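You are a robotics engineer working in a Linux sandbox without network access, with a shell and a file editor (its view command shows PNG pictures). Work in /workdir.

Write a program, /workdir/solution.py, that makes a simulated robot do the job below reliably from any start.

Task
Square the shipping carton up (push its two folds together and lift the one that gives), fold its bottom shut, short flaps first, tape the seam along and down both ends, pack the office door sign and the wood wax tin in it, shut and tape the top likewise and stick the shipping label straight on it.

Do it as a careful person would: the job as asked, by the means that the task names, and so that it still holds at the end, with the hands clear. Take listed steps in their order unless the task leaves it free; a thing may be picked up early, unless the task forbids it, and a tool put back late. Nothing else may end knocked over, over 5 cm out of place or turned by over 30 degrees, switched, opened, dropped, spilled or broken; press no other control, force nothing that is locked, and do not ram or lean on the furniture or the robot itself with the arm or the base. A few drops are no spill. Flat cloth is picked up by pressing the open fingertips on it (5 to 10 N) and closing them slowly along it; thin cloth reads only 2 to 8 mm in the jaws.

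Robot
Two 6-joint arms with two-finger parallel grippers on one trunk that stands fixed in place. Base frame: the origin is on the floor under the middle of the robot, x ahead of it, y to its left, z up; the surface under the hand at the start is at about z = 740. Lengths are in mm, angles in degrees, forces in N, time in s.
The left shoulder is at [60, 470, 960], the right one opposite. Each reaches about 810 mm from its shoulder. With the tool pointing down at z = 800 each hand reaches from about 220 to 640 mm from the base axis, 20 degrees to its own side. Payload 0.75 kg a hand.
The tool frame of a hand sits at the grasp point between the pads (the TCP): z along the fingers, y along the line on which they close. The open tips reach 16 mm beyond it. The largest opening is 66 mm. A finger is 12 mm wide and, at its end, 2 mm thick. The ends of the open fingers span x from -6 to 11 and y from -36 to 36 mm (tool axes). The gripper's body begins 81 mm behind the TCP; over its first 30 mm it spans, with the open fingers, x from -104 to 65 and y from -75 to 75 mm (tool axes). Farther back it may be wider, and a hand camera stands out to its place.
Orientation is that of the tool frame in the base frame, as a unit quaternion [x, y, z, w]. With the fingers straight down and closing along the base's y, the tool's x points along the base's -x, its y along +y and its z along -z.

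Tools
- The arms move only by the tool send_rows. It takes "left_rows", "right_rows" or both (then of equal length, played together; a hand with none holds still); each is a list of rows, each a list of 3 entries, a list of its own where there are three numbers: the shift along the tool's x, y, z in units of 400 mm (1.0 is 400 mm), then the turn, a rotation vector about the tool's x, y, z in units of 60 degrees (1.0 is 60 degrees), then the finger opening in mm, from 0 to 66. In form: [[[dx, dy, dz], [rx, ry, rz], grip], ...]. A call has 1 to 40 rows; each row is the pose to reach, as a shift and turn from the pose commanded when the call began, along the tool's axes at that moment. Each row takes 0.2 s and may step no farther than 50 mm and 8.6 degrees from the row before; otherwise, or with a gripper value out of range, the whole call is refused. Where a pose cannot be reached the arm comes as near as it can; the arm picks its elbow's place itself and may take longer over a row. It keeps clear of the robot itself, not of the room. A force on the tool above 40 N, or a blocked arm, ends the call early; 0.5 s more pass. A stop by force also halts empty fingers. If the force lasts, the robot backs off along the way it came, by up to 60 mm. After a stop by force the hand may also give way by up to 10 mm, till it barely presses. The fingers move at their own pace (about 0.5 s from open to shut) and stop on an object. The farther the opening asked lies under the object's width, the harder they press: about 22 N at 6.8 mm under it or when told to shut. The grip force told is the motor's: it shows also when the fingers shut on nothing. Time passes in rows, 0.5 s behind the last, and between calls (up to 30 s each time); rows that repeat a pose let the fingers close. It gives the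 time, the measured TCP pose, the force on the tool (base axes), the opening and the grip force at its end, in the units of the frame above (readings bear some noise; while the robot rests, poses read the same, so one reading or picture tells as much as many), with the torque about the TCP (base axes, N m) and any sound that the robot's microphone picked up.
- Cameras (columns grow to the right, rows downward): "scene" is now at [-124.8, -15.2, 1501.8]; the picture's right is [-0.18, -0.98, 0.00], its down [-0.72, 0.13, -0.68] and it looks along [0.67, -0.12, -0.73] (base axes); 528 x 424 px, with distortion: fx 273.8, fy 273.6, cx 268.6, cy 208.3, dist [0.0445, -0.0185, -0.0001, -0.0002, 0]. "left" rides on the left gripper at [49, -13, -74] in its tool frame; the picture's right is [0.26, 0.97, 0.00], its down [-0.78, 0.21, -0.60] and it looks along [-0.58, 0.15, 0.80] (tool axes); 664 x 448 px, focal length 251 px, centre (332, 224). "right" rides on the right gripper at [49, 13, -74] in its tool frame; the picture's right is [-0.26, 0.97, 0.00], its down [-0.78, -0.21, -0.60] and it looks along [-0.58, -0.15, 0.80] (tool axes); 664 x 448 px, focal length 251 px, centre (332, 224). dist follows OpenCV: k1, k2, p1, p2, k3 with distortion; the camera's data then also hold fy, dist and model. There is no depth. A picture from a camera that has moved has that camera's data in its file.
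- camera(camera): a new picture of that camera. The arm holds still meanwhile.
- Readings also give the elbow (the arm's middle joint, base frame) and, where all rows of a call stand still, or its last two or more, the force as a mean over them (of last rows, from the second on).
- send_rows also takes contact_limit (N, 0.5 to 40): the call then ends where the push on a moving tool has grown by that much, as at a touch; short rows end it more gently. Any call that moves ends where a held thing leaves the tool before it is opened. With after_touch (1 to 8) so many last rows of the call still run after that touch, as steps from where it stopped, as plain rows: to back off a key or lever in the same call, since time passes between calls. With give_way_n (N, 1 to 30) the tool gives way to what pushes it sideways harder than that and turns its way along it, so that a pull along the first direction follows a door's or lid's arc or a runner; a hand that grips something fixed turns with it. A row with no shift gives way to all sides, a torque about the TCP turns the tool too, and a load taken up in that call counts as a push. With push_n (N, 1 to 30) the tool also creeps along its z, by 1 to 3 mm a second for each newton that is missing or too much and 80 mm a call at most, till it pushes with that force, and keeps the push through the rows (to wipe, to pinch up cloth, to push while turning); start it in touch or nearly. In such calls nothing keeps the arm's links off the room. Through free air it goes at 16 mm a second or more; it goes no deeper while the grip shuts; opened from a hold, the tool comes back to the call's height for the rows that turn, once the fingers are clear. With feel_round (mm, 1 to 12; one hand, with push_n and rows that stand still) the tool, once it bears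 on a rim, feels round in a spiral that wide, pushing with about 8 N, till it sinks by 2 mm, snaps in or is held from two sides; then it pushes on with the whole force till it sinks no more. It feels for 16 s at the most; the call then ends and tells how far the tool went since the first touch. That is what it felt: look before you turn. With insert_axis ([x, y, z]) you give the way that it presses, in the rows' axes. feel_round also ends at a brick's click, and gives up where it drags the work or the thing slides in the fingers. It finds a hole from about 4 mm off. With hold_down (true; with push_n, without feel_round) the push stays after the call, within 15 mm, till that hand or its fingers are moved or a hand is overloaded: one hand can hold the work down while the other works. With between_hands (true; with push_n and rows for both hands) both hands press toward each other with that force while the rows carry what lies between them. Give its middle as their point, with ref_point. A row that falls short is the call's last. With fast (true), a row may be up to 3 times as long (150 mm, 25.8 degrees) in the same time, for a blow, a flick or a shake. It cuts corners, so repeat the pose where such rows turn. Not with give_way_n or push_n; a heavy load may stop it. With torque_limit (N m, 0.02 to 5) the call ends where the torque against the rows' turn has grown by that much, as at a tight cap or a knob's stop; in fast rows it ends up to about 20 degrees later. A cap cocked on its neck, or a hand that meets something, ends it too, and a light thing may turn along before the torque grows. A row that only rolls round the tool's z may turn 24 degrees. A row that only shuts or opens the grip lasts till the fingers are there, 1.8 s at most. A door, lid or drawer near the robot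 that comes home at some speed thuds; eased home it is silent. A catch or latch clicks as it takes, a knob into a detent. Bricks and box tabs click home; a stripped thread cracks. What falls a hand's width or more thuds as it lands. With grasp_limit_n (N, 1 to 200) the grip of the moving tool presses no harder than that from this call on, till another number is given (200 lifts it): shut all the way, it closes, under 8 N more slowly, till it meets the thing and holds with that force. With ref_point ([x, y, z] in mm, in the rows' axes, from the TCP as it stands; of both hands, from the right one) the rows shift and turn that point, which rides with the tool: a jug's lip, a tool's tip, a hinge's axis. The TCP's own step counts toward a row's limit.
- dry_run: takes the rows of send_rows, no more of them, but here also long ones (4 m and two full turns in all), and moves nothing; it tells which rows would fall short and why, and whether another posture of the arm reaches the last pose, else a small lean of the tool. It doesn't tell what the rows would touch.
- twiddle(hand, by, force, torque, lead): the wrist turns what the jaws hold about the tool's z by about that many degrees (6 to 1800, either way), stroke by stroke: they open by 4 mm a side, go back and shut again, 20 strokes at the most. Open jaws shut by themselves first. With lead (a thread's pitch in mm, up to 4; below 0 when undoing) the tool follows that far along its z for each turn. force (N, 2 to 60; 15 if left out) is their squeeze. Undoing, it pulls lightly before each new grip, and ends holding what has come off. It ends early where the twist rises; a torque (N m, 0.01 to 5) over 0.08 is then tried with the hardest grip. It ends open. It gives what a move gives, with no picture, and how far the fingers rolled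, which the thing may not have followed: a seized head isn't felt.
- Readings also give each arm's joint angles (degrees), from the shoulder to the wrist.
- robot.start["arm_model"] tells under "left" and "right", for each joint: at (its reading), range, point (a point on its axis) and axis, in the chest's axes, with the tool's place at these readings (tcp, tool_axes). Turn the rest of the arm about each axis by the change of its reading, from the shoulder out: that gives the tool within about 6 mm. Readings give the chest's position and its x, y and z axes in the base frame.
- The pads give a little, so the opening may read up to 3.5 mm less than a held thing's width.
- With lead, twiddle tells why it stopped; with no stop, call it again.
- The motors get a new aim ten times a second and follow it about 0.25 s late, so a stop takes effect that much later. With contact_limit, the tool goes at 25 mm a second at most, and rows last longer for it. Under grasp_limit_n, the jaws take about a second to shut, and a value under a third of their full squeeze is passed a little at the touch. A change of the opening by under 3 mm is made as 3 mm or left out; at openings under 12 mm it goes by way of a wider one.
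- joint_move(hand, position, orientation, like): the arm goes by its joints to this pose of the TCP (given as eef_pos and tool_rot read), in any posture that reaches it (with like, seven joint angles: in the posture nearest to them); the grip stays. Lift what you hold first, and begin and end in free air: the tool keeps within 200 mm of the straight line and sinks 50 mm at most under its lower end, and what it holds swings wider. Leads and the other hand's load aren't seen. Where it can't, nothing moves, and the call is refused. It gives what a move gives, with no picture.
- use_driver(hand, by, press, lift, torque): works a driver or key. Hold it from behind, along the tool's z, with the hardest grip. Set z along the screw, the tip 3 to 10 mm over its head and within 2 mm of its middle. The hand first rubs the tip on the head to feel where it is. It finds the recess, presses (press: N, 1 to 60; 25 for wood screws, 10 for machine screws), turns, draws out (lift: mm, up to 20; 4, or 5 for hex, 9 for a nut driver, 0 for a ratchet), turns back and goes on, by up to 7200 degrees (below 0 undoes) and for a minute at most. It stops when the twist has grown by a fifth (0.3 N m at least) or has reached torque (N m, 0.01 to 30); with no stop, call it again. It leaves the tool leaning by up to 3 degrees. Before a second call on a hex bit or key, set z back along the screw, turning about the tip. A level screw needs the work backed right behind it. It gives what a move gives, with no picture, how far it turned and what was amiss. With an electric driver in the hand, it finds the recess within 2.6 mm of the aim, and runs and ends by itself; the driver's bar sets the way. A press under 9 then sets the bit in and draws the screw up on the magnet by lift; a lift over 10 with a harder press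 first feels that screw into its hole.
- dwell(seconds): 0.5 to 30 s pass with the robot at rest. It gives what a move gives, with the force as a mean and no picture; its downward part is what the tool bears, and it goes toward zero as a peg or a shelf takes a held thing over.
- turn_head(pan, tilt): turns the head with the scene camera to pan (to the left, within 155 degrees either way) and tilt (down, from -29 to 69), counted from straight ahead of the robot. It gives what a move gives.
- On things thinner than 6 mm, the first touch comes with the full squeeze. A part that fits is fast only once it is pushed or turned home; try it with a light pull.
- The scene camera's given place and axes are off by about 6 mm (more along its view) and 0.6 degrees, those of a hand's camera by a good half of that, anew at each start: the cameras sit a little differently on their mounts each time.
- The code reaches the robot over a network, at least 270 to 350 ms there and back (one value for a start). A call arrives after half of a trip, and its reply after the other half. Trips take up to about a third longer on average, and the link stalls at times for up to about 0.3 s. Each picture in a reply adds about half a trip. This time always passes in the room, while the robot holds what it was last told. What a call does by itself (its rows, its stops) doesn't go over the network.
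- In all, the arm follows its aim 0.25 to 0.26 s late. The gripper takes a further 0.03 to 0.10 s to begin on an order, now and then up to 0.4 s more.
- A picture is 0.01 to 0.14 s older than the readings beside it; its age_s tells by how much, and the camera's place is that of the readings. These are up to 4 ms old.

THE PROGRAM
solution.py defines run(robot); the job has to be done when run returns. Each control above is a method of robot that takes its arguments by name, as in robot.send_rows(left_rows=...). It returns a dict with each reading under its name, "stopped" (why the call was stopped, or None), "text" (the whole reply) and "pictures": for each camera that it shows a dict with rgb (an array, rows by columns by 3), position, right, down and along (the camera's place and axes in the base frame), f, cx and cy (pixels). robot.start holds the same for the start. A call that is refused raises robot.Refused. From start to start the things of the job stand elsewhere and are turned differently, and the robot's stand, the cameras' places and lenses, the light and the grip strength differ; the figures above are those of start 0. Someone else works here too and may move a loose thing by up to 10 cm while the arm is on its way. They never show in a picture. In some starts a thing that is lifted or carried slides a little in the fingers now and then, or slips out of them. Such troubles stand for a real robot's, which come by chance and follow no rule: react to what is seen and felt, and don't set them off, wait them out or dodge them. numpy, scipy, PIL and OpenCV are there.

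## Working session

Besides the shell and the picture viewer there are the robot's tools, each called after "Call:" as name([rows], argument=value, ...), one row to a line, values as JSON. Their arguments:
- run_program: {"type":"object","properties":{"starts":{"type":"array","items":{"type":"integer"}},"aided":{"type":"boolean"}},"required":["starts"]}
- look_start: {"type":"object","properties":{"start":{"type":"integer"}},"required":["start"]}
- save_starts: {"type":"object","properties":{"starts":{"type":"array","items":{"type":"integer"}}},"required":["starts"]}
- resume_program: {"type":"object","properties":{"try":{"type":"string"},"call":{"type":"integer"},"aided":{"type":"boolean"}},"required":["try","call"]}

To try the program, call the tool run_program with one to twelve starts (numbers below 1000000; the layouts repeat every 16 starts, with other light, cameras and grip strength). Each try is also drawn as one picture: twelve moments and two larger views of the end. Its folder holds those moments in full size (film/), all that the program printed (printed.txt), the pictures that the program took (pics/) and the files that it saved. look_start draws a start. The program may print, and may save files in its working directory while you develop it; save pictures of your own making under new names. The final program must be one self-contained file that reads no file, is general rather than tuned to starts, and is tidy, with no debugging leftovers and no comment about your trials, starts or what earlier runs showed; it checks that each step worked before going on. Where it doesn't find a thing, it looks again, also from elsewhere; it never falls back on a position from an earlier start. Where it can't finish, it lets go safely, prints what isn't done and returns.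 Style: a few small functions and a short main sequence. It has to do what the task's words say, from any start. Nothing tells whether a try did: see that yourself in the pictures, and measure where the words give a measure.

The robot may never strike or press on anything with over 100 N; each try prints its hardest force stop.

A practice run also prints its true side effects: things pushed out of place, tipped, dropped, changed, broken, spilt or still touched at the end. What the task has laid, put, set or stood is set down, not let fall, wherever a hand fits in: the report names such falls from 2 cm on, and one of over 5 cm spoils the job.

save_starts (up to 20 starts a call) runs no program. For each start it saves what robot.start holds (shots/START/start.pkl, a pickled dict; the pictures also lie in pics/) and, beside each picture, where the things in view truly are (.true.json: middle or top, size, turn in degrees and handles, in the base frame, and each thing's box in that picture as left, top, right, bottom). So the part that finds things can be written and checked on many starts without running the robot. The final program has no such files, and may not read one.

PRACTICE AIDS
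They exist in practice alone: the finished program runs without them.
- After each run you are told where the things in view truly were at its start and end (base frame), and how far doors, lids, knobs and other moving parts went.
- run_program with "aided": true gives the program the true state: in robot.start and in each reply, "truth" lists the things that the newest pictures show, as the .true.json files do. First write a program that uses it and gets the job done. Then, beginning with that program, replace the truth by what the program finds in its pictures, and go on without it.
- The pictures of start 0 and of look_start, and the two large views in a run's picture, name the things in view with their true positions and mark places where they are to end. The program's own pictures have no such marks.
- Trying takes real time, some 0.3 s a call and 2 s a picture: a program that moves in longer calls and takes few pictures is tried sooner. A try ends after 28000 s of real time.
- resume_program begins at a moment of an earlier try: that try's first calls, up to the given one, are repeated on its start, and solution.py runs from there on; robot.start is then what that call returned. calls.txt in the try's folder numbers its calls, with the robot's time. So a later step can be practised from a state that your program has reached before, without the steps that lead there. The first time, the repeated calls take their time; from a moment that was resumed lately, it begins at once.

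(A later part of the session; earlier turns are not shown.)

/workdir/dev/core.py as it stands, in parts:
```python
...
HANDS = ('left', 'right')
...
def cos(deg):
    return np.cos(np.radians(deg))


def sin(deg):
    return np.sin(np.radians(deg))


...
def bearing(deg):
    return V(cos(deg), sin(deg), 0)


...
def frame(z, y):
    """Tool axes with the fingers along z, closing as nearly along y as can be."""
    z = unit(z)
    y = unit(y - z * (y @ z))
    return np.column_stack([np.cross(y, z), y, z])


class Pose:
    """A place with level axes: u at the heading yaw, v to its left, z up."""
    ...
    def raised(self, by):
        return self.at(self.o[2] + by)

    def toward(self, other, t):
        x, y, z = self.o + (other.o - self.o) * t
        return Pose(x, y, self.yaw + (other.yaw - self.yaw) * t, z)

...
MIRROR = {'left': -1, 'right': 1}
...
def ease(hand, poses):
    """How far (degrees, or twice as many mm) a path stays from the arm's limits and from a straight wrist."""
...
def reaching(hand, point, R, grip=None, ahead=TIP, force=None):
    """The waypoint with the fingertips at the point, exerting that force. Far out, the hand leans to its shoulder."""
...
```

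```bash
cd /workdir; sed -n 285,315p dev/job.py; cat dev/bench.py
```

```text
def roll_over(bot, bench, goal):
    """Takes the carton between both hands and sets it on its taped bottom. The tips only hold square to a wall."""
    start, high, goal = bench.box.raised(-70), goal.at(TABLE + 175), goal.at(TABLE + 70)
    bench.hover(**clamp(start.raised(90), -25, 20, 60))
    bot.move(**clamp(start.raised(8), -25, 7, 20))
    bot.settle(*HANDS, tolerance=3, tries=2)
    bot.move(**together(clamp(start, -25, 7, 0), clamp(start, -25, 7, 0, 11)), step=6, hold=1)
    bot.move(**together(clamp(start.raised(40), -25, 7, 0, 11), clamp(high, -25, 7, 0, 11)), step=15, turn=4)
    bot.move(**together(*[clamp(high, roll, 7, 0, 11) for roll in range(-15, 156, 10)]), turn=5)
    bot.move(**clamp(goal.raised(25), 155, 7, 0, 11), step=15)
    bot.move(**clamp(goal.raised(-14), 155, 7, 0, 11), step=4)
    bot.move(**together(clamp(goal, 155, 7, 0), clamp(goal.raised(8), 155, 7, 25)), step=8)
    bot.move(**clamp(goal.raised(180), 155, 30, 70))


def turn_over(bot, bench):
    """Sets the carton on its taped bottom. Either way up it has the same outline, so the tape tells."""
    x = max(320, bench.edge + 70)
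    goal = Pose(x, max(.7 * x - 275, bench.gun.outline()[:, 1].max() + 320), -90)
    bench.carton((inverted, SHUT))
    if bench.taped() > .5:
        slide_to(bot, bench, goal, inverted, SHUT)
        roll_over(bot, bench, goal)
        bench.box = goal
        bench.carton((inverted, SHUT))
        check(bench.taped() < .5, 'the carton has not turned over')
    bench.carton((upright, OPEN))


# ---------------------------------------------------------------- the flaps



# ---------------------------------------------------------------- the bench

PLATE = 185.0
TOPS = {lying: TABLE, inverted: TABLE + 181, upright: TABLE + 107}
LYING = [(lying, (shear,)) for shear in (2, 20, 40, 60, 80)]
ERECT = [(inverted, (shear, 0, 0, 0, 0)) for shear in (70, 90, 110)]
OPEN, SPREAD, FOLDED = (90, 0, 0, 0, 0), (90, -12, 0, -12, 0), (90, -10, 90, -10, 90)
AJAR, SHUT = (90, 50, 90, 50, 90), (90, 90, 90, 90, 90)


def grasp_axes(place):
    return frame(-Z * cos(14) + place.u * sin(14), place.v)


def grasp_ease(place):
    return ease('left', [(place(0, 0, 21), grasp_axes(place))])


class Thing:
    """A loose thing: its looks and bounds, the hand for it, its width in the jaws, and the part of the table to search."""

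    def __init__(self, name, colour, shape, bounds, hand, width, region, turns):
        self.name, self.colour, self.shape, self.bounds = name, colour, shape, bounds
        self.hand, self.width, self.region, self.turns = hand, width, V(*region), turns
        self.place = self.home = self.axes = None
        self.held = False

    def outline(self, place=None):
        return (place or self.place).outline(*self.bounds)

    def sight(self, view, guess, reach, turns):
        """Its place, if the view shows it within reach of the guess."""
        match, x = search(view, self.colour, self.shape, guess, reach, turns if len(self.turns) > 1 else [0])
        radii = (4, 3, 2, 2) if view.name == 'scene' else (16, 8, 4, 3)
        x, count = view.fit(self.colour, self.shape, x, (15, 15, 8), radii)
        return Pose(*x) if match > .45 and count > 10 else None

    def carried(self, place, z):
        """The hand's pose that holds it that far above a place."""
        return reaching(self.hand, place(0, 0, 21 + z), rot(Z, place.yaw) @ self.axes, ahead=0)[:2]

    def take(self, bot):
        bot.grip(**{self.hand: 0}, hold=3)
        self.held = abs(bot.arms[self.hand].width - self.width) < 5
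        check(self.held, 'the %s was missed' % self.name)

    def still_held(self, bot):
        self.held = self.held and bot.arms[self.hand].width > self.width - 8
        return self.held

    def let_go(self, bot, opening):
        check(self.still_held(bot), 'the %s has slipped from the hand' % self.name)
        self.held = False
        bot.grip(**{self.hand: opening})


class Bench:
    """What is known of the table and the things on it."""

    def __init__(self, bot):
        self.bot = bot
        self.edge = self.site = self.box = self.shape = self.state = self.view = self.grip = None
        self.sign = Thing('door sign', 'wood', sign_shape, (-75, 75, -23, 23), 'left', 45, (430, 150, 0), range(-90, 90, 6))
        self.tin = Thing('wax tin', 'lid', tin_shape, (-27, 27, -27, 27), 'left', 54, (430, 150, 0), [0])
        self.gun = Thing('tape gun', 'gun', gun_shape, (-154, 154, -62, 62), 'right', 22, (480, -520, 10), range(-80, 81, 5))
        self.label = Thing('label', 'paper', label_shape, (-57, 86, -60, 60), 'left', 0, (570, 130, 0), range(-60, 61, 5))
        self.things = self.sign, self.tin, self.gun, self.label

    def obstacles(self, *spared):
        return np.vstack([thing.outline() for thing in self.things if thing.place and thing not in spared])

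    def glance(self, hand, target):
        """A picture of the target from the hand's camera, high above it."""
        away = bearing(heading(target - SHOULDER[hand]))
        R = frame(-Z * cos(20) + away * sin(20), np.cross(Z, away))
        self.bot.fly(**{hand: reaching(hand, target - away * 90 + Z * 270, R, 66)})
        return self.bot.view(hand)

    def find(self, thing, view=None):
        """Looks for a thing with the scene camera, and then with a hand's camera from several places."""
        if view is None:
            self.bot.rest()
            view = self.bot.view('scene')
        place = thing.sight(view, thing.region, 180 if thing is self.label else 290, thing.turns)
        for dx, dy in ((0, 0), (-100, 120), (100, 120), (-100, -120), (100, -120)):
            if place is None:
                guess = thing.region + V(dx, dy, 0)
                place = thing.sight(self.glance(thing.hand, V(*guess[:2], TABLE)), guess, 140, thing.turns)
        check(place, 'the %s is not to be seen' % thing.name)
        thing.place = place
        return place

    def close_in(self, thing, hover):
        """Brings the hand to hover(place) over a thing, and follows the thing if it is not where it was."""
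        for _ in range(5):
            before = thing.place
            self.bot.fly(**{thing.hand: hover(before)})
            place = thing.sight(self.bot.view(thing.hand), before.values, 120, range(-40, 41, 5))
            thing.place = place or self.find(thing)
            if place and place.near(before, 15, 8):
                return place
        raise Trouble('the %s does not stay in sight' % thing.name)

    def sight_carton(self, view, states, guess, reach, turns):
        """How well the view bears out the best of these states, and its shape and values."""
        def fitted(shape, state):
            x = search(view, 'card', shape, V(*guess, *state), reach, turns, 5)[1]
            x[2] = x[2] if shape is lying else wrap(x[2] + 60, 180) - 60
            x = search(view, 'card', shape, x, 40, range(-10, 11, 5))[1]
            x = view.fit('card', shape, x, (15, 15, 6, 10, 15, 15, 15, 15)[:len(x)], (6, 4, 3, 2, 2))[0]
            return view.bears_out('card', shape(x)), shape, x

        return max((fitted(*state) for state in states), key=lambda option: option[0])

    def carton(self, *states, clear=True):
        """Finds the carton, in one of these states, with the hands out of the way. Gives the middle of its top."""
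        if clear:
            self.bot.rest()
        view = self.view = self.bot.view('scene')
        best = self.sight_carton(view, states, self.box.values, 130, range(-40, 41, 5))
        if clear and best[0] < .75:
            wide = self.sight_carton(view, states, self.box.values, 280, range(-90, 90, 5))
            best = max(best, wide, key=lambda option: option[0])
        share, shape, x = best
        check(share > (.55 if clear else .3), 'the carton is not as it should be')
        self.shape, self.state, self.box = shape, x[3:], Pose(*x[:3], TOPS[shape])
        return self.box

    def lies_shut(self):
        """Whether the carton, as last seen, has an even top, with no dark gap or raised flap."""
        points = np.array([self.box(u, v) for u in range(5, 96, 15) for v in (-55, -35, -15, 15, 35, 55)])
        light = self.view.at(self.view.light, points) + 1
        return np.mean(abs(np.log(light / np.median(light))) < .3) > .88

    def taped(self):
        """The share of the seam, and of the end in view, that had tape on both sides when the carton was last seen."""
        line = [self.box(u) for u in range(-105, 106, 15)]
        for end in -1, 1:
            if self.box.local(self.view.eye)[0] * end > 300:
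                line += [self.box(114 * end, 0, z) for z in (-10, -20, -30)]
        warm = self.view.at(self.view.warm, np.array([[p + self.box.v * v for v in (-8, 8, -52, 52)] for p in line]))
        return np.mean(warm[:, :2].min(1) - warm[:, 2:].mean(1) > .1)

    def hover(self, **goals):
        """Flies to the carton, and makes sure that it is still where it was seen."""
        self.bot.fly(**goals)
        view, x = self.bot.view('scene'), np.r_[self.box.values, self.state]
        here, around = (search(view, 'card', self.shape, x, reach, turns)[0]
                        for reach, turns in ((6, [0]), (120, range(-30, 31, 6))))
        check(here > around - .07, 'the carton has been moved')

    def free_spot(self, thing):
        """A bare place on the left of the table, clear of the work on the carton."""
        xs, ys = np.arange(150, 750, 4), np.arange(150, 600, 4)
        view = self.bot.view('scene')
        bare = view.at(view.table, level_grid(xs, ys, TABLE)) > .5
        room = cv2.distanceTransform(cv2.medianBlur(bare.astype(np.uint8), 3), cv2.DIST_L2, 3) * 4

        def clearance(spot):
            cells = ((thing.outline(spot)[:, :2] - 150) / 4).round().astype(int)
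            return min(room[cells[:, 1], cells[:, 0]].min(), spot.gap(self.obstacles(thing), *thing.bounds), 36)

        def merit(spot):
            return clearance(spot) + min(grasp_ease(spot), 10) - abs(spot.o[1] - 330) / 10 - (spot.o[0] - self.edge) / 12

        spot = max((Pose(x, y, 0) for x in range(int(self.edge) + 50, 620, 10) for y in range(280, 430, 10)), key=merit)
        check(clearance(spot) > 12, 'there is no room for the %s' % thing.name)
        return spot


def calibrate(bot, bench):
    """Looks at the flat carton from many sides, to learn the errors of the arms and the cameras."""
    bot.call('turn_head', pan=0, tilt=54)
    for hand in HANDS:
        bot.view(hand)
    bot.rest()
    views = [bot.view('scene')]
    match, flat = search(views[0], 'card', flat_carton, V(450, -120, -90), 280, range(-70, 71, 4))
    check(match > .6, 'the flat carton is not to be seen')
    for k in range(8):
        poses = {hand: survey_pose(hand, k, Pose(*flat)(75)) for hand in HANDS}
        poses = {hand: pose for hand, pose in poses.items() if pose}
        if poses:
            bot.fly(**poses)
        views += [bot.view(hand) for hand in poses]
    bot.rest()
    views.append(bot.view('scene'))
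    errors, counts = solve_errors(views, flat)
    check(min(counts[0], counts[-1], np.percentile(counts, 20)) > 45, 'the views of the carton disagree')
    bot.correct(errors)
    bench.box = Pose(*flat)


def survey(bot, bench):
    """Finds the table's near edge and the things on it."""
    bot.rest()
    view, xs = bot.view('scene'), np.arange(150, 450, 2)
    share = view.at(view.table, level_grid(xs, np.arange(-400, 341, 20), TABLE)).mean(0)
    bench.edge = float(xs[gaussian_filter1d(share, 4, order=1).argmax()])
    bench.site = Pose(max(340, bench.edge + 75), -90, -35)
    for thing in bench.things:
        bench.find(thing, view)
```

```bash
cd /workdir; cat dev/dbg.py dev/mk.py dev/x1.py dev/s.sh dev/p.sh dev/show.py dev/ld.py dev/sub.py
```

```text
# ---------------------------------------------------------------- DEV ONLY
import pickle as _pk, base64 as _b64, traceback as _tb, json as _js
np.set_printoptions(precision=1, suppress=True, linewidth=190)
class _D: n=0; log={}; out=open('log.txt','w'); pics=[]; truth=None; t=0; known={}; step=0
def P_(*a): print(*a,file=_D.out,flush=True)
def T(name):
    for x in _D.truth or []:
        if x['name']==name: return x
def I_(v): return '['+' '.join('%d'%round(float(x)) for x in v)+']'
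def tstate():
    o=[]
    for x in _D.truth or []:
        n=x['name']
        if n.startswith('shipping carton'):
            n=''.join(w[0] for w in n.split()[2:]) if 'back' not in n else 'B'+''.join(w[0] for w in n.split()[3:])
            if 'now' in x:
                if abs(x['now'])>1 and n not in('Bw','rw') and not(n.endswith('bf') and _D.step>7 and x['now']>86): o.append('%s=%.0f'%(n,x['now']))
            elif n=='': o.append('C%s y%.0f t%s'%(I_(x['centre']),x['yaw'],x.get('tilt')))
    return ' '.join(sorted(o))
_call=Bot.call
def call(self,name,**a):
    r=_call(self,name,**a); _D.n+=1; _D.t=r.get('clock',_D.t)
    if r.get('truth'):
        _D.truth=r['truth']
        for x in r['truth']:
            if x['name'] in ('office door sign','wood wax tin','red tape gun','label feeder','leaflet','shipping label'):
                old=_D.known.get(x['name'])
                if old is not None and norm(V(*x['centre'])-old)>8 and not any(a.grip<1 for a in self.arms.values()) and (x['name'] in('label feeder','leaflet') or x['centre'][2]<775): P_('   MOVED',x['name'],I_(old),I_(x['centre']),x.get('tilt'))
                _D.known[x['name']]=V(*x['centre'])
    if name=='camera':
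        _D.pics.append((_D.n,a['camera'],{k:v for k,v in r['pictures'][a['camera']].items() if k!='rgb'},_pk.loads(_pk.dumps({h:x.__dict__ for h,x in self.arms.items()})),_D.truth,dict(errors=self.errors,gains=self.gains.get(a['camera']),bench=_bs(_D.bench),step=_D.step)))
        cv2.imwrite('p%03d_%s.png'%(_D.n,a['camera']),r['pictures'][a['camera']]['rgb'][:,:,::-1])
        if _D.step: P_('#%d pic %s'%(_D.n,a['camera']))
    ex=[l for l in r['text'].split('\n') if not l.startswith(('left_','right_','chest','head','clock','left joints','right joints','taken','stops so','stopped'))]
    if ex: P_('   !',' | '.join(ex)[:200])
    return r
Bot.call=call
_play=Bot.play
def play(self,dense,options):
    st=_play(self,dense,options)
    s='#%d %.0fs %s'%(_D.n,_D.t,next((f.name for f in _tb.extract_stack()[::-1] if f.name not in('play','push_on','move','fly','hover','rest','grip','settle','go','take','let_go','press_down')),''))
    for h in dense:
        a=self.arms[h]; m=-a.miss()
        s+=' %s%s e%s F%s w%.0f'%(h[0].upper(),I_(a.pose[0]),I_(m[:3]),I_(a.force),a.width)
    if _D.step: P_(s,('STOP '+st[11:70]) if st else '',tstate())
    return st
Bot.play=play
_tp=Bench.taped
def taped(self):
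    line=[self.box(u) for u in range(-105,106,15)]+[self.box(-114,0,z) for z in range(-10,-61,-10)]
    w=self.view.at(self.view.warm,np.array([[p+self.box.v*v for v in range(-52,53,2)] for p in line])); e=w-(w[:,:1]+w[:,-1:])/2; m=e>.13
    r=_tp(self); P_('   TAPED',r,I_(100*np.minimum(e[:,22],e[:,30])),'mid',I_([(np.arange(-52,53,2)[k].mean() if k.any() else 99) for k in m[[0,3,7,11,14,16]]])); return r
Bench.taped=taped
def _pv(p): return None if p is None else (*p.values,p.o[2])
def _vp(v): return None if v is None else Pose(*v)
def _bs(b): return dict(edge=b.edge,site=_pv(b.site),box=_pv(b.box),shape=b.shape and b.shape.__name__,state=b.state,grip=b.grip,things=[(_pv(t.place),_pv(t.home),t.held) for t in b.things])
def _restore(b,s):
    b.edge,b.site,b.box,b.shape,b.state,b.grip=s['edge'],_vp(s['site']),_vp(s['box']),s['shape'] and globals()[s['shape']],s['state'],s['grip']
    for t,(p,h,held) in zip(b.things,s['things']): t.place,t.home,t.held=_vp(p),_vp(h),held
def _mark(bot,bench):
    _D.log[_D.n]=_pk.dumps(({h:a.__dict__ for h,a in bot.arms.items()},bot.errors,bot.gains,_bs(bench),_D.n,_D.step))
    _pk.dump(_D.log,open('states.pkl','wb')); _pk.dump(_D.pics,open('pics.pkl','wb'))
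def tbox():
    c=T('shipping carton inside')
    if c and c['top'][2]>800: return V(*c['top'][:2]),c['yaw']
    c=T('shipping carton inside'); a,b=T('shipping carton'),T('shipping carton back wall')
    if a and b and a.get('tilt',0)>60: return (V(*a['centre'])+V(*b['centre']))[:2]/2,a['yaw']
    if a and a.get('tilt',0)<30 and c: return (V(*c['top'])+bearing(c['yaw']+90)*45)[:2],c['yaw']
_sc=Bench.sight_carton
def sight_carton(self,view,states,guess,reach,turns):
    m,shape,x=r=_sc(self,view,states,guess,reach,turns); t=tbox()
    P_('   CARTON %s %.2f'%(shape.__name__,m),I_(x),'err '+I_([*(x[:2]-t[0]),wrap(x[2]-t[1],180)]) if t else '',tstate())
    return r
Bench.sight_carton=sight_carton
_TN={'door sign':'office door sign','wax tin':'wood wax tin','tape gun':'red tape gun','label':'shipping label'}
_sight=Thing.sight
def sight(self,view,guess,reach,turns):
    p=_sight(self,view,guess,reach,turns); t=T(_TN[self.name]); m=search(view,self.colour,self.shape,guess,reach,turns if len(self.turns)>1 else [0])[0]
    P_('   SIGHT',self.name,view.name,'%.2f'%m,p and I_(p.values),'err '+str(V(*(p.o[:2]-t['centre'][:2]),wrap(p.yaw-t['yaw']-90*(self.name=='label'),180)*(self.name!='wax tin'))) if p and t else t and t['centre'])
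    return p
Thing.sight=sight
_sg=sight_grip
def sight_grip(bot,bench):
    try: _sg(bot,bench)
    finally:
        g=T('red tape gun'); e=''
        if g:
            (p,R),(A,pt)=bot.right.pose,gun_grip(bench.grip); e=R.T@(p-R@A.T@pt-V(*g['centre']))
        P_('   GRIP',bench.grip,e)
_go=Taper.go
def troller(self):
    g,c=T('red tape gun'),T('shipping carton inside')
    if not(g and c and g.get('handles')): return ''
    b=self.bench.box; tb=Pose(*c['top'][:2],b.yaw+wrap(c['yaw']-b.yaw,180),b.o[2]); R=self.bot.right.pose[1]@gun_grip(self.bench.grip)[0].T
    d=unit(V(*g['centre'])-V(*g['handles'][0])); n=unit(R[:,2]-d*(d@R[:,2])); x=rot(n,-10.2)@d; y=np.cross(n,x)
    return 'true %s slope %.0f box %s'%(I_(tb.local(V(*g['centre'])+x*141.5-y*50.5)),np.degrees(np.arctan2(-x[2],x@tb.u)),I_([*b.local(tb.o)[:2],tb.yaw-b.yaw]))
def go(self,*a,**k):
    h=len(self.bot.heard); r=_go(self,*a,**k); P_('   roller',I_(a),I_(r),troller(self),'F'+I_(self.bot.right.force@np.column_stack([self.bench.box.u,self.bench.box.v,Z])),'w%.0f'%self.bot.right.width,self.bot.heard[h:]); return r
Taper.go=go
CAMP={'left':V(49,-13,-74),'right':V(49,13,-74)}
def camaxes(h):
    s=1 if h=='left' else -1
    a=unit(V(-.58,.15*s,.8)); r=unit(V(.26*s,.97,0)); r=unit(r-a*(r@a)); return np.column_stack([r,np.cross(a,r),a])
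def dview(h,eye,target,up):
    a=unit(target-eye); r=unit(np.cross(a,up)); R=np.column_stack([r,np.cross(a,r),a])@camaxes(h).T
    return eye-R@CAMP[h],R
def look(b,h,eye,target):
    opts=[]
    for a in range(0,360,30):
        d=unit(target-eye); up=rot(d,a)@unit(np.cross(d,Y+X*.1)); p=dview(h,eye,target,up); opts.append((min(ease(h,[p]),20)+min(p[0][2]-TIP-780,0)+min((p[0]+p[1]@V(-104,0,-95))[2]-800,0)-norm(turn_of(p[1].T@b.arms[h].aim[1]))/30,p))
    e,p=max(opts,key=lambda o:o[0])
    if e>-3: b.fly(**{h:p}); b.view(h); b.move(**{h:(b.arms[h].aim[0]+Z*80,)})
def run(robot):
    global TRIES; TRIES=globals().get('DEVTRIES',2)
    st=robot.start; extra=0
    if 'left_eef_pos' not in st:
        st=robot.dwell(seconds=.5); extra=1; r0=robot
        class W:
            start=st
            def __getattr__(s,k): return getattr(r0,k)
        robot=W()
    bot=Bot(robot); bench=_D.bench=Bench(bot); _D.truth=st.get('truth')
    if globals().get('RESUME'):
        arms,bot.errors,bot.gains,s,_D.n,_D.step=_pk.loads(_b64.b64decode(RESUME)); _D.n+=extra; _restore(bench,s)
        for h in HANDS: bot.arms[h].__dict__.update(arms[h])
    steps=plan(bench); out=[]
    try:
        if 'exp' in globals(): exp(bot,bench); globals().setdefault('LAST',0)
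        while _D.step<min(len(steps),globals().get('LAST',99)):
            name,step,*args=steps[_D.step]; _mark(bot,bench); P_('=== %d %s #%d %.0fs'%(_D.step,name,_D.n,_D.t))
            def logged(*a):
                try: step(*a)
                except Trouble as t: P_('*** TROUBLE',t); raise
            if not persist(bot,bench,logged,*args): print('FAILED at',name); P_('*** FAILED'); break
            _D.step+=1
    except Exception:
        P_(_tb.format_exc()); print(_tb.format_exc()[-600:])
    _mark(bot,bench); P_('=== end %d #%d %.0fs'%(_D.step,_D.n,_D.t)); print('step',_D.step,'%.0fs'%_D.t)
import sys,glob,pickle,base64,os
# mk.py LAST [run call] | mk.py final | mk.py x.py run call   (x.py defines exp(bot,bench); call is a picture or step mark)
a=sys.argv[1:]
open('/workdir/solution.py','w').write('def run(robot): raise SystemExit("build failed")')
parts=[p for p in open('/workdir/dev/parts.txt').read().split()]
src=''.join(open('/workdir/dev/'+p).read() for p in parts+['dbg.py']*(a[0]!='final'))
if a[0].endswith('.py'): src+='\n'+open('/workdir/dev/'+a[0]).read()
elif a[0]!='final': src+='\nLAST=%s\n'%a[0]
if len(a)>1:
    run=sorted(glob.glob('/workdir/runs/'+a[1]+'*'))[-1]; n=int(a[2])
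    st=pickle.load(open(run+'/states.pkl','rb')).get(n)
    if st is None:
        ps=pickle.load(open(run+'/pics.pkl','rb')); _,name,c,arms,truth,x=[p for p in ps if p[0]==n][0]
        gains={p[1]:p[5]['gains'] for p in ps if p[5]['gains'] is not None}
        st=pickle.dumps((arms,x['errors'],gains,x['bench'],n,x['step']))
    src+='\nRESUME=%r\n'%base64.b64encode(st).decode()
    print(run)
open('/workdir/solution.py','w').write(src); compile(src,'s','exec')
LAST=99
def exp(bot,bench):
    _D.step=7
    fly=bot.fly; bot.fly=lambda **k:setattr(bot,'fly',fly)
    lay_tape(bot, bench)
    return_gun(bot, bench)
    bench.carton((inverted, SHUT))
    bench.taped()
    _D.step=8
# s.sh run [pattern]: summary lines of all starts of a run
for r in /workdir/runs/$1_*; do echo "## $(basename $r)"; grep -E "${2:-^===|TROUBLE|FAILED|STOP|MOVED|Error|CARTON}" $r/log.txt | sed 's/  */ /g' | cut -c1-${3:-170}; done
# p.sh run_start from to: log lines between two call numbers
r=$(ls -d /workdir/runs/$1* | head -1); awk -v a=$2 -v b=$3 '/^#[0-9]/{n=substr($1,2)+0} n>=a&&n<=b' $r/log.txt | sed 's/  */ /g' | grep -v "${5:-pic }" | cut -c1-${4:-190}
import sys,glob,os,pickle,numpy as np
from PIL import Image, ImageDraw
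sys.path.insert(0,'/workdir/dev'); from ov import proj
# show.py [run] [slice|n1,n2] [cols] [scale]
a=sys.argv[1:]
runs=sorted(glob.glob('/workdir/runs/*'))
run=runs[-1] if not a or a[0]=='-' else [r for r in runs if a[0] in os.path.basename(r)][-1]
ps=pickle.load(open(run+'/pics.pkl','rb'))
if len(a)>1 and a[1]!='-':
    ps=eval('ps[%s]'%a[1]) if ':' in a[1] else [p for p in ps if p[0] in [int(x) for x in a[1].split(',')]]
cols=int(a[2]) if len(a)>2 else 3; sc=float(a[3]) if len(a)>3 else 0.7
w,h=int(664*sc),int(448*sc)
W=Image.new('RGB',(w*cols,h*((len(ps)+cols-1)//cols)))
for k,(n,name,c,*_) in enumerate(ps):
    im=Image.open(run+'/p%03d_%s.png'%(n,name)).convert('RGB').point(lambda v:255*(v/255)**.8)
    if name=='scene':
        u,v=proj(c,[[float(os.environ.get('CX',400)),float(os.environ.get('CY',-130)),float(os.environ.get('CZ',880))]])[0]; s=c['f']*float(os.environ.get('ZM',.45))
        im=im.crop((int(u-s),int(v-s*.675),int(u+s),int(v+s*.675)))
    elif c['down'][2]>0: im=im.rotate(180)
    im=im.resize((w,h),Image.LANCZOS)
    ImageDraw.Draw(im).text((3,3),'%d %s'%(n,name),fill=(255,255,0))
    W.paste(im,((k%cols)*w,(k//cols)*h))
W.save('/tmp/m.png'); print(run,len(ps))
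import sys,glob,json,pickle,os,time; sys.path.insert(0,'/workdir/dev')
exec(''.join(open('/workdir/dev/'+p).read() for p in open('/workdir/dev/parts.txt').read().split()))
exec('def draw'+open('/workdir/dev/vt.py').read().split('def draw')[1])
np.set_printoptions(precision=1,suppress=True,linewidth=170)
def load(run,only=None,ns=None,steps=None):
    run=sorted(glob.glob('/workdir/runs/'+run))[-1] if '/' not in run else run
    out=[]
    for n,name,c,arms,truth,x in pickle.load(open(run+'/pics.pkl','rb')):
        if only and name not in only or ns and n not in ns or steps and x['step'] not in steps: continue
        c=dict(c); c['rgb']=cv2.imread(run+'/p%03d_%s.png'%(n,name))[:,:,::-1]
        v=View(c,name,arms[name]['q'] if name in HANDS else None,x['errors'][name],x['gains']); v.rgb=c['rgb']; v.n=n; v.arms=arms; v.th={t['name']:t for t in truth or []}; v.x=x; v.run=run
        b=x['bench']['box']; v.box=b and Pose(*b); out.append(v)
    return out
def sub(f,*pairs):
    f='/workdir/dev/'+f; s=open(f).read()
    for a,b in zip(pairs[::2],pairs[1::2]):
        assert s.count(a)==1,(f,a,s.count(a)); s=s.replace(a,b)
    open(f,'w').write(s)
def cut(f,a,b,new):
    f='/workdir/dev/'+f; s=open(f).read(); assert s.count(a)==1,(a,s.count(a)); i=s.index(a); j=s.index(b,i+1) if b else len(s)
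    open(f,'w').write(s[:i]+new+s[j:])
```

```bash
cd /workdir; sh dev/p.sh 072_start0 330 380 220; cat dev/vision.py
```

```text
#330 805s return_gun R[394 -548 889] e[6 -4 -16] F[0 0 -2] w60 Bbf=90 fbf=90 rbf=92
#332 811s carton L[286 237 1047] e[-1 -2 -5] F[2 -3 1] w0 R[309 -517 974] e[-3 2 -6] F[0 -1 -1] w60 Bbf=90 fbf=90 rbf=92
#333 816s carton L[240 428 1068] e[0 -2 -2] F[2 -2 2] w0 R[228 -491 1062] e[-2 -1 -8] F[0 0 -2] w60 Bbf=90
 CARTON inverted 0.87 [319 -81 -35 90 90 90 90 90] err [-6 -6 0] Bbf=90
 TAPED 1.0 [33 33 32 33 33 33 33 33 33 33 33 33 33 33 36 30 27 25 26 23 14] mid [-1 -1 -1 -1 -2 -1]
=== 8 turn the carton over #334 816s
 CARTON inverted 0.87 [319 -81 -35 90 90 90 90 90] err [-6 -6 0] 
 TAPED 1.0 [33 33 33 32 33 33 33 33 33 33 33 33 33 33 36 30 26 24 25 24 14] mid [-1 -1 -1 -1 -2 -1]
 CARTON inverted 0.87 [319 -81 -35 90 90 90 90 90] err [-6 -6 0] 
#337 824s swivel L[190 16 1027] e[2 5 -9] F[-1 4 -2] w66 R[376 -279 1038] e[-2 -3 -9] F[-3 -2 -2] w66 
#338 827s swivel L[190 16 1027] e[1 5 -9] F[0 4 -1] w66 R[449 -178 1024] e[0 -5 -12] F[-6 -3 -2] w66 
#340 829s swivel L[200 8 892] e[1 4 -3] F[1 -2 1] w66 R[437 -167 890] e[-1 -1 -4] F[0 0 1] w66 
#341 830s swivel L[199 7 889] e[0 3 -6] F[0 3 -1] w66 R[437 -166 890] e[-2 1 -4] F[2 0 2] w66 
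#342 831s swivel L[199 5 891] e[0 1 -4] F[0 3 1] w66 R[436 -166 891] e[-3 0 -3] F[-5 -2 -1] w66 
#343 838s swivel L[314 73 892] e[-6 -3 -2] F[-3 1 0] w66 R[323 -180 892] e[3 -2 -2] F[3 2 -1] w66 
#344 841s swivel L[316 135 1024] e[-4 -7 -10] F[0 -1 -3] w66 R[321 -245 1030] e[1 -1 -4] F[-1 0 -2] w66 
#345 847s carton L[240 429 1069] e[0 -1 -1] F[1 -2 2] w66 R[230 -489 1067] e[0 1 -3] F[1 -1 1] w66 
 CARTON inverted 0.72 [273 -57 -82 90 90 90 90 90] err [-7 -7 1] 
 CARTON inverted 0.72 [273 -57 -82 90 90 90 90 90] err [-7 -7 1] 
#347 852s swivel L[252 106 1027] e[1 5 -9] F[-2 2 -1] w66 R[291 -220 1026] e[-4 -5 -10] F[-3 -3 -1] w66 
#349 855s swivel L[252 88 891] e[-2 0 -4] F[0 -1 2] w66 R[293 -203 894] e[0 0 -1] F[0 1 2] w66 
#350 856s swivel L[252 91 888] e[-1 2 -6] F[-1 0 0] w66 
#351 857s swivel L[252 91 888] e[-1 3 -6] F[0 0 -2] w66 
#352 861s swivel L[317 78 894] e[-3 2 0] F[-3 2 0] w66 R[314 -180 888] e[-6 -2 -6] F[-3 -2 0] w66 
#353 864s swivel L[320 140 1026] e[0 -2 -8] F[0 1 -2] w66 R[317 -244 1021] e[-3 0 -13] F[0 0 -2] w66 
#354 871s carton L[241 428 1067] e[1 -2 -3] F[2 -2 2] w66 R[230 -490 1069] e[0 0 -1] F[2 1 1] w66 
 CARTON inverted 0.74 [273 -56 -82 91 90 90 90 90] err [-7 -7 1] 
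 CARTON inverted 0.74 [273 -56 -82 91 90 90 90 90] err [-7 -7 1] 
#356 876s swivel L[252 108 1027] e[1 5 -9] F[-1 4 -1] w66 R[292 -220 1028] e[-3 -6 -8] F[-2 -2 -2] w66 
#358 878s swivel L[251 90 891] e[-3 0 -3] F[0 -1 2] w66 R[293 -204 891] e[0 -2 -3] F[0 0 1] w66 
#359 879s swivel L[253 91 890] e[-1 1 -4] F[0 -1 -1] w66 R[291 -203 890] e[-2 -2 -4] F[0 1 0] w66 
#360 880s swivel L[253 92 889] e[-1 3 -5] F[0 0 -2] w66 R[291 -203 891] e[-2 -1 -4] F[-1 -1 -2] w66 
#361 884s swivel L[318 77 892] e[-2 1 -2] F[-2 3 0] w66 R[316 -178 896] e[-4 0 2] F[-4 -2 0] w66 
#362 887s swivel L[320 140 1023] e[0 -2 -11] F[0 0 -3] w66 R[321 -238 1028] e[1 6 -6] F[0 -1 -2] w66 
#363 894s carton L[239 429 1067] e[-1 -1 -3] F[2 -1 2] w66 R[230 -491 1069] e[0 -1 -1] F[2 0 1] w66 
 CARTON inverted 0.71 [273 -54 -84 91 90 90 90 90] err [-6 -7 1] 
 CARTON inverted 0.71 [273 -54 -84 91 90 90 90 90] err [-6 -7 1] 
#365 899s swivel L[256 110 1026] e[-1 5 -10] F[-2 3 -2] w66 R[288 -217 1028] e[0 -5 -8] F[-4 -2 -2] w66 
#367 902s swivel L[256 91 888] e[-2 -1 -6] F[0 0 2] w66 R[289 -202 894] e[2 -2 -1] F[1 1 1] w66 
#368 903s swivel L[257 94 887] e[-1 1 -8] F[1 -2 -1] w66 
#369 904s swivel L[258 93 892] e[-1 1 -2] F[1 -2 -2] w66 
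#370 907s swivel L[318 79 897] e[-2 3 3] F[-3 3 -1] w66 R[313 -180 887] e[-7 -2 -7] F[-3 -2 0] w66 
#371 910s swivel L[319 143 1030] e[-1 1 -5] F[0 0 -3] w66 R[317 -245 1022] e[-3 -1 -12] F[1 0 -2] w66 
*** TROUBLE the carton does not go to its place
#372 911s back_off L[319 143 1030] e[-1 1 -4] F[0 1 -3] w66 
#373 913s back_off L[323 159 1061] e[3 0 2] F[2 -2 1] w66 
#374 914s back_off R[317 -245 1023] e[-3 -1 -11] F[1 0 -1] w66 
#375 916s back_off R[320 -260 1052] e[0 1 -8] F[3 2 0] w66 
#376 923s withdraw L[239 428 1068] e[-1 -2 -2] F[1 -1 2] w66 R[230 -489 1069] e[0 1 -1] F[2 0 2] w66 
 CARTON inverted 0.70 [273 -54 -84 91 90 90 90 90] err [-6 -7 1] 
 CARTON inverted 0.70 [273 -54 -84 91 90 90 90 90] err [-6 -7 1] 
 TAPED 1.0 [32 32 32 32 32 32 32 33 32 32 33 33 33 33 34 12 10 4 -6 -13 -13] mid [-2 -3 -4 -4 -5 17]
 CARTON inverted 0.71 [273 -54 -84 91 90 90 90 90] err [-6 -7 1] 
 CARTON inverted 0.71 [273 -54 -84 91 90 90 90 90] err [-6 -7 1] 
#379 929s swivel L[256 111 1026] e[-1 6 -10] F[-2 3 -2] w66 R[287 -216 1028] e[-2 -4 -8] F[-2 -2 -1] w66 


# ---------------------------------------------------------------- vision

def level_grid(xs, ys, z):
    xs, ys = np.meshgrid(xs, ys)
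    return np.dstack([xs, ys, np.full(xs.shape, z)])


TABLE_TINT = V(.865, .985, 1.15)
TABLE_TOP = level_grid(np.arange(330, 650, 5), np.arange(-500, 340, 5), TABLE).reshape(-1, 3)


class View:
    """A picture with the place and axes of its camera, and its colours."""

    def __init__(self, picture, name, q, error, gains=None):
        self.name, self.q = name, q
        self.given = V(*picture['position']), np.column_stack([picture[way] for way in ('right', 'down', 'along')])
        self.eye, self.axes = true_camera(self, error)
        self.focal, self.centre = V(picture['f'], picture.get('fy', picture['f'])), V(picture['cx'], picture['cy'])
        self.dist = picture.get('dist', np.zeros(5))
        rgb = cv2.GaussianBlur(picture['rgb'].astype(np.float32), (0, 0), .6)
        self.gains = self.white_balance(rgb) if gains is None else gains
        r, g, b = (rgb * self.gains).astype(np.float32).transpose(2, 0, 1)
        warm, red, light = (r - b) / (r + b + 20), (r - g) / (r + g + 20), (r + g + b) / 3
        rosy, table = (r - 2 * g + b) / (r + g + 30), (warm < -.05) & (light > 35)
        bare = self.at(light, TABLE_TOP)[self.at(table, TABLE_TOP) > .9]
        usual = np.median(bare) if len(bare) > 50 else 120
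        white = (light > min(1.35 * usual, 225)) & (abs(warm) < .09)
        self.warm, self.light, self.table = warm, light, table
        self.colours = {
            'card': (r - b, (warm > .07) & (red < .2), table),
            'wood': (r - b, (warm > .12) & (red > .15) & (red < .33), table),
            'gun': (r - b, (warm > .2) & (red > .17), warm < .15),
            'red': (rosy * 200, rosy > .19, rosy < .19),
            'lid': (g - b, (warm > .01) & (red < .085) & (light > .9 * usual), warm < .01),
            'paper': (light, white, ~white & (warm < .2)),
        }

    def white_balance(self, rgb):
        """The gains that give the bluest part of the table top its known tint."""
        seen = np.column_stack([self.at(rgb[..., k], TABLE_TOP) for k in range(3)])
        seen = seen[(seen.sum(1) > 150) & (seen.max(1) < 245)]
        if len(seen) < 100:
            return np.ones(3)
        warm = seen[:, 0] / seen[:, 2]
        tint = np.median(seen[warm < np.percentile(warm, 45)], 0)
        return np.clip(TABLE_TINT * tint.mean() / tint, .85, 1.15)

    def sees(self, points):
        return (points - self.eye) @ self.axes

    def pixels(self, seen):
        xy = seen[..., :2] / np.maximum(seen[..., 2:], 1)
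        r2 = np.minimum((xy ** 2).sum(-1, keepdims=True), 2.5)
        return self.centre + self.focal * xy * (1 + r2 * (self.dist[0] + r2 * (self.dist[1] + r2 * self.dist[4])))

    def sample(self, image, pixels):
        return map_coordinates(image.astype(np.float32), [pixels[..., 1], pixels[..., 0]], order=1)

    def at(self, image, points):
        return self.sample(image, self.pixels(self.sees(points)))

    def fit(self, colour, shape, guess, spread, radii):
        x, (count,) = refine([self], colour, lambda x: [[self.sees(solid) for solid in shape(x)]], guess, spread, radii)
        return x, count

    def bears_out(self, colour, solids):
        """The share of the solids' outline that has their colour within and another beyond."""
        contrast, inside, _ = self.colours[colour]
        seen = [self.sees(solid) for solid in solids]
        weights, normals = self.outline(seen)
        within, beyond = (self.pixels(weights @ np.vstack(seen)) + normals * k for k in (-2, 2))
        falls = self.sample(contrast / (self.light + 20), within) / 2 > self.sample(contrast / (self.light + 20), beyond)
        return self.sample(inside, within) @ falls / (len(falls) + 1)

    def outline(self, solids):
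        """Points on the outline of convex solids (camera axes), as weights of their corners, and the outward ways."""
        flat = [self.focal * s[:, :2] / np.maximum(s[:, 2:], 1) for s in solids]
        starts = np.cumsum([0] + [len(s) for s in solids])
        hulls, samples, normals = [], [], []
        for s, xy, start in zip(solids, flat, starts):
            if s[:, 2].min() < 8:
                continue
            ring = cv2.convexHull(xy.astype(np.float32), returnPoints=False).ravel()
            sides = xy[np.roll(ring, -1)] - xy[ring]
            lengths = np.hypot(*sides.T)
            out = sides[:, ::-1] * V(1, -1) / np.maximum(lengths, 1e-6)[:, None]
            hulls.append((out, (out * xy[ring]).sum(1)))
            for i, j, length, n in zip(ring, np.roll(ring, -1), lengths, out):
                count = min(int(length / 2.5 + .7), 20)
                samples += [(start + i, start + j, (k + .5) / count) for k in range(count)]
                normals += [n] * count
        weights, normals = np.zeros((len(samples), starts[-1])), np.reshape(normals, (-1, 2))
        for row, (i, j, t) in zip(weights, samples):
            row[[i, j]] = 1 - t, t
        seen = weights @ np.vstack(solids)
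        free = np.ones(len(seen), bool)
        for step in (.03, 3):
            probe = self.focal * seen[:, :2] / seen[:, 2:] + normals * step
            for out, limit in hulls:
                free &= (probe @ out.T - limit).max(1) > 0
        return weights[free], normals[free]

    def edges(self, solids, colour, radius):
        """The outline's points for which the picture shows an edge nearby, their outward ways and the edges' pixels."""
        contrast, inside, outside = self.colours[colour]
        weights, normals = self.outline(solids)
        steps = np.arange(-radius - 3, radius + 3.1, .5)
        line = self.pixels(weights @ np.vstack(solids))[:, None] + normals[:, None] * steps[:, None]
        fall = -gaussian_filter1d(self.sample(contrast, line), 1.2, order=1)
        fits = (self.sample(inside, line[:, 2:-10]) > .5) & (self.sample(outside, line[:, 11:-1]) > .5)
        peak = (fall[:, 6:-6] >= fall[:, 5:-7]) & (fall[:, 6:-6] > fall[:, 7:-5])
        score = fall[:, 6:-6] * fits * peak / (1 + (steps[6:-6] / radius) ** 2)
        found = np.flatnonzero(score.max(1, initial=0) > 1)
        k = score[found].argmax(1) + 6
        before, top, after = (fall[found, k + i] for i in (-1, 0, 1))
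        shift = (before - after) / (before - 2 * top + after) / 4
        return weights[found], normals[found], line[found, k] + normals[found] * shift[:, None]


def refine(views, colour, seen, guess, spread, radii):
    """Fits the values x, known to lie about spread from the guess, so that the outlines seen(x) meet the edges.

    seen(x) gives the solids in each view's camera axes. Also returns the number of edge points met in each view.
    """
    x, spread = V(*guess), V(*spread)
    for radius in radii:
        marks = [view.edges(solids, colour, radius) for view, solids in zip(views, seen(x))]

        def offsets(x):
            return [((view.pixels(weights @ np.vstack(solids)) - pixels) * normals).sum(1)
                    for view, solids, (weights, normals, pixels) in zip(views, seen(x), marks)]

        error = np.concatenate(offsets(x))
        slopes = np.column_stack([np.concatenate(offsets(x + nudge / 100)) - error for nudge in np.diag(spread)]) * 100
        step = np.zeros(len(x))
        for scale in np.geomspace(radius, max(radius / 6, .5), 8):
            trusted = slopes.T / (1 + ((error + slopes @ step) / scale) ** 2) / max(scale, 1.5) ** 2
            step = -np.linalg.solve(trusted @ slopes + np.eye(len(x)), trusted @ error + (x - guess) / spread)
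        x = x + step * spread
    return x, [int((abs(e) < 1).sum()) for e in offsets(x)]


def search(view, colour, shape, guess, reach, turns, cell=3):
    """Where, within reach of the guess (x, y, yaw, ...), the shape best covers its colour, and how well (up to 1)."""
    _, inside, outside = view.colours[colour]
    corners = np.vstack(shape(guess))
    z = corners[:, 2].mean()

    def shadow(points):
        return (view.eye + (points - view.eye) * (z - view.eye[2]) / (points[:, 2:] - view.eye[2]))[:, :2] - guess[:2]

    size, far = int(np.hypot(*shadow(corners).T).max() / cell * 1.1) + 6, int(reach / cell)
    grid = np.arange(-size - far, size + far + 1) * cell
    score = view.at(inside * 1. - outside, level_grid(guess[0] + grid, guess[1] + grid, z))
    best = -1, guess
    for turn in turns:
        x = V(*guess[:2], guess[2] + turn, *guess[3:])
        mask = np.zeros((2 * size + 1,) * 2, np.float32)
        for solid in shape(x):
            cv2.fillConvexPoly(mask, cv2.convexHull((shadow(solid) / cell + size).round().astype(np.int32)), 1)
        stencil = 2 * mask - cv2.dilate(mask, np.ones((9, 9)))
        _, match, _, place = cv2.minMaxLoc(cv2.matchTemplate(score, stencil / abs(stencil).sum(), cv2.TM_CCORR))
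        x[:2] += (V(*place) - far) * cell
        best = max(best, (match, x), key=lambda option: option[0])
    return best


# ---------------------------------------------------------------- shapes

def block(origin, *spans):
    """The corners of a block, given as (axis, from, to) three times."""
    (a, *da), (b, *db), (c, *dc) = spans
    return np.array([origin + a * i + b * j + c * k for i in da for j in db for k in dc])


def drum(centre, radius, *heights):
    ring = np.array([bearing(a) for a in range(0, 360, 15)]) * radius * 1.005
    return np.vstack([centre + ring + Z * z for z in heights])


def carton(shear, upper, lower):
    """Walls and flaps about the carton's middle: x along its length, z along its tube.

    The flaps' angles count inward, in the order: at -y, +x, +y, -x.
    """
    long, short = X * 110, bearing(shear) * 75
    folds = [-long - short, long - short, long + short, short - long]
    solids = []
    for k in range(4):
        middle, half = (folds[k] + folds[k - 3]) / 2, (110, 75)[k % 2]
        along = (folds[k - 3] - middle) / half
        out = V(along[1], -along[0], 0)
        solids.append(block(middle, (along, -half, half), (out, 0, 4), (Z, -50.5, 50.5)))
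        for up, angle in ((Z, upper[k]), (-Z, lower[k])):
            way, face = up * cos(angle) - out * sin(angle), out * cos(angle) + up * sin(angle)
            solids.append(block(middle + out * 2 + up * (50.5, 46.8)[k % 2], (along, 3 - half, half - 3), (way, 0, 76), (face, -2, 2)))
    return solids


def placed(solids, x, z=TABLE):
    return [solid @ rot(Z, x[2]).T + V(x[0], x[1], z) for solid in solids]


def lying(x):
    """The carton on a long wall: that wall's middle and yaw, and the shear."""
    centre = V(75 * cos(x[3]), 0, 4 + 75 * sin(x[3]))
    return placed([solid @ rot(X, 90).T + centre for solid in carton(x[3], [0] * 4, [0] * 4)], x)


def flat_carton(x):
    return lying(V(*x[:3], 2))


def inverted(x):
    """The carton standing on its open flaps: middle, yaw, shear and the upper flaps' angles."""
    return placed(carton(x[3], x[4:8], [0] * 4), x, TABLE + 126.5)


def upright(x):
    """The carton on its shut bottom: middle, yaw, shear and the top flaps' angles."""
    return placed(carton(x[3], x[4:8], [90] * 4), x, TABLE + 52.5)


def sign_shape(x):
    return placed([block(0, (X, -75, 75), (Y, -22.5, 22.5), (Z, 0, 24))], x)


def tin_shape(x):
    return placed([drum(0, 24, 26)], x)


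def bevelled(x0, x1, y0, y1, z0, z1):
    return np.vstack([block(0, (X, x0, x1), (Y, y0 + k, y1 - k), (Z, z0 + 3 - k, z1 - 3 + k)) for k in (0, 3)])


GUN_BODY = [drum(V(38, 8, 0), 54, -24, 25), bevelled(-151, -22, -28, -6.5, -15, 16)]
GUN_RED = [drum(V(41, 9, 0), 38.7, 21), bevelled(-152, -22, -28, -8.6, -14, 13)]


def gun_shape(x):
    return placed(GUN_BODY, x, TABLE + 29)


def label_shape(x, z=TABLE + 75):
    return placed([block(0, (X, -57, 57), (Y, -38, 38), (Z, 0, .2))], x, z)


# ---------------------------------------------------------------- calibration

SURVEY = {'left': [(300, 230, 930), (430, 120, 1000), (270, 60, 1040), (400, 10, 900),
                   (450, 200, 920), (330, -40, 960), (260, 130, 900), (380, 90, 1060)],
          'right': [(300, -130, 930), (450, -250, 1000), (280, -330, 1040), (440, -440, 900),
                    (420, -150, 920), (330, -420, 960), (250, -230, 900), (420, -300, 1060)]}


def survey_pose(hand, k, target):
    """A pose from which the hand's camera sees the target past the fingers, rolled further for each k."""
    p = V(*SURVEY[hand][k])
    q = inverse(hand, p, frame(target - p, Y), 1)
    R = forward(hand, V(*q[:5], 42 * k - 147))[1] @ rot(Y, 12)
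    return (p, R, 0) if ease(hand, [(p, R)]) > 6 else None


def true_camera(view, error):
    """Where a picture was truly taken from, given the camera's error and, for a hand's camera, its arm's."""
    eye, axes = view.given
    if view.name in HANDS:
        (p, R), (p2, R2) = forward(view.name, view.q), forward(view.name, view.q + error[6:12])
        eye, axes = p2 + error[12:] + R2 @ R.T @ (eye - p), R2 @ R.T @ axes
    return eye + axes @ error[:3], axes @ turn_by(error[3:6])


def solve_errors(views, flat):
    """The errors of the cameras and arms that make all views agree on the flat carton, and the edge points met."""
    def errors(x):
        return {'scene': x[3:9], 'left': x[9:24], 'right': x[24:]}

    def seen(x):
        solids, cameras = flat_carton(x), [true_camera(view, errors(x)[view.name]) for view in views]
        return [[(solid - eye) @ axes for solid in solids] for eye, axes in cameras]

    spread = [30, 30, 3, 6, 6, 9, .6, .6, .6] + [3, 3, 4, .4, .4, .4, .6, .4, .4, 2.5, 2.5, 3.5, 4, 4, 3] * 2
    x, counts = refine(views, 'card', seen, np.r_[flat, np.zeros(36)], spread, (50, 35, 20, 10, 5, 3, 2))
    return errors(x), counts
```

```bash
cd /workdir/dev; cat > /tmp/a.py <<'E'
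from ld import *
def cor(hand,place,gap,lean,flip,diag):
    m=MIRROR[hand]; out=bearing(place.yaw+45*diag)*m
    R=frame(-out*cos(lean)-Z*sin(lean),np.cross(out,Z)*flip)
    return reaching(hand,place(114*m,79*m*diag)+out*(gap-28),R,66)
for z in (829,903):
  for lean in (45,56,64):
    for diag in (-1,1):
      s=''
      for hand in HANDS:
        for flip in (1,-1):
            r=[]
            for site,goal in ((Pose(340,-90,-35,z),Pose(320,-51,-90,z)),(Pose(400,-90,-35,z),Pose(395,0,-90,z))):
                path=[cor(hand,site.raised(140),40,lean,flip,diag)]+[cor(hand,site.toward(goal,t/6),0,lean,flip,diag) for t in range(7)]+[cor(hand,goal.raised(140),40,lean,flip,diag)]
                r.append(ease(hand,path))
            s+=' %s%+d %4.0f %4.0f |'%(hand[0],flip,*r)
      print(z,lean,diag,s)
E
python3 /tmp/a.py 2>&1 || PYTHONPATH=$PYTHONPATH:/workdir/dev python3 /tmp/a.py; grep -n "def swivel" -A14 old/*.py | head -60
```

```text
Traceback (most recent call last):
  File "/tmp/a.py", line 1, in <module>
    from ld import *
ModuleNotFoundError: No module named 'ld'
829 45 -1  l+1    9    8 | l-1    9    8 | r+1  -50  -50 | r-1  -50  -50 |
829 45 1  l+1    8    5 | l-1    8    5 | r+1  -20  -44 | r-1  -20  -44 |
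829 56 -1  l+1   12    7 | l-1   12    7 | r+1   -7    0 | r-1  -50  -50 |
829 56 1  l+1    8    3 | l-1    8    3 | r+1   -5  -29 | r-1   -5  -29 |
829 64 -1  l+1   17    8 | l-1   17    8 | r+1    6   13 | r-1  -50  -50 |
829 64 1  l+1    9    7 | l-1    9    7 | r+1    7  -16 | r-1    7  -16 |
903 45 -1  l+1    8    8 | l-1    8    8 | r+1   -7   -3 | r-1  -50  -50 |
903 45 1  l+1    7    2 | l-1    7    2 | r+1  -33  -57 | r-1  -33  -57 |
903 56 -1  l+1    9    7 | l-1    9    7 | r+1   10   14 | r-1  -50  -50 |
903 56 1  l+1    8    7 | l-1    8    7 | r+1  -20  -42 | r-1  -20  -42 |
903 64 -1  l+1    8    7 | l-1    8    7 | r+1   22   26 | r-1  -50  -50 |
903 64 1  l+1    9    7 | l-1    9    6 | r+1   -9  -31 | r-1   -9  -31 |
old/job.py:123:def swivel(bot, box, yaw):
old/job.py-124-    """Turns the shut carton on the table between the fingertips."""
old/job.py-125-    start, goal = box.at(box.o[2] - 40), Pose(*box.o[:2], yaw, box.o[2] - 40)
old/job.py-126-    bot.fly(**clamp(start.at(start.o[2] + 100), 180, 70, 35))
old/job.py-127-    bot.move(**clamp(start, 180, 56, 24))
old/job.py-128-    bot.settle(*HANDS, tolerance=4, tries=2)
old/job.py-129-    bot.move(**together(*[clamp(start.toward(goal, t), 180, 56, 4) for t in np.linspace(0, 1, 7)]), step=10, turn=3)
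old/job.py-130-    bot.move(**together(clamp(goal, 180, 56, 30), clamp(goal.at(goal.o[2] + 100), 180, 56, 70)), step=15)
old/job.py-131-
old/job.py-132-
old/job.py-133-def turn_over(bot, box, goal):
old/job.py-134-    """Takes the carton between both hands and sets it on its taped bottom. The tips only hold square to a wall."""
old/job.py-135-    start, high, goal = box.at(box.o[2] - 70), goal.at(TABLE + 175), goal.at(TABLE + 70)
old/job.py-136-    bot.fly(**clamp(start.at(start.o[2] + 90), -25, 20, 60))
old/job.py-137-    bot.move(**clamp(start.at(start.o[2] + 8), -25, 7, 20))
```

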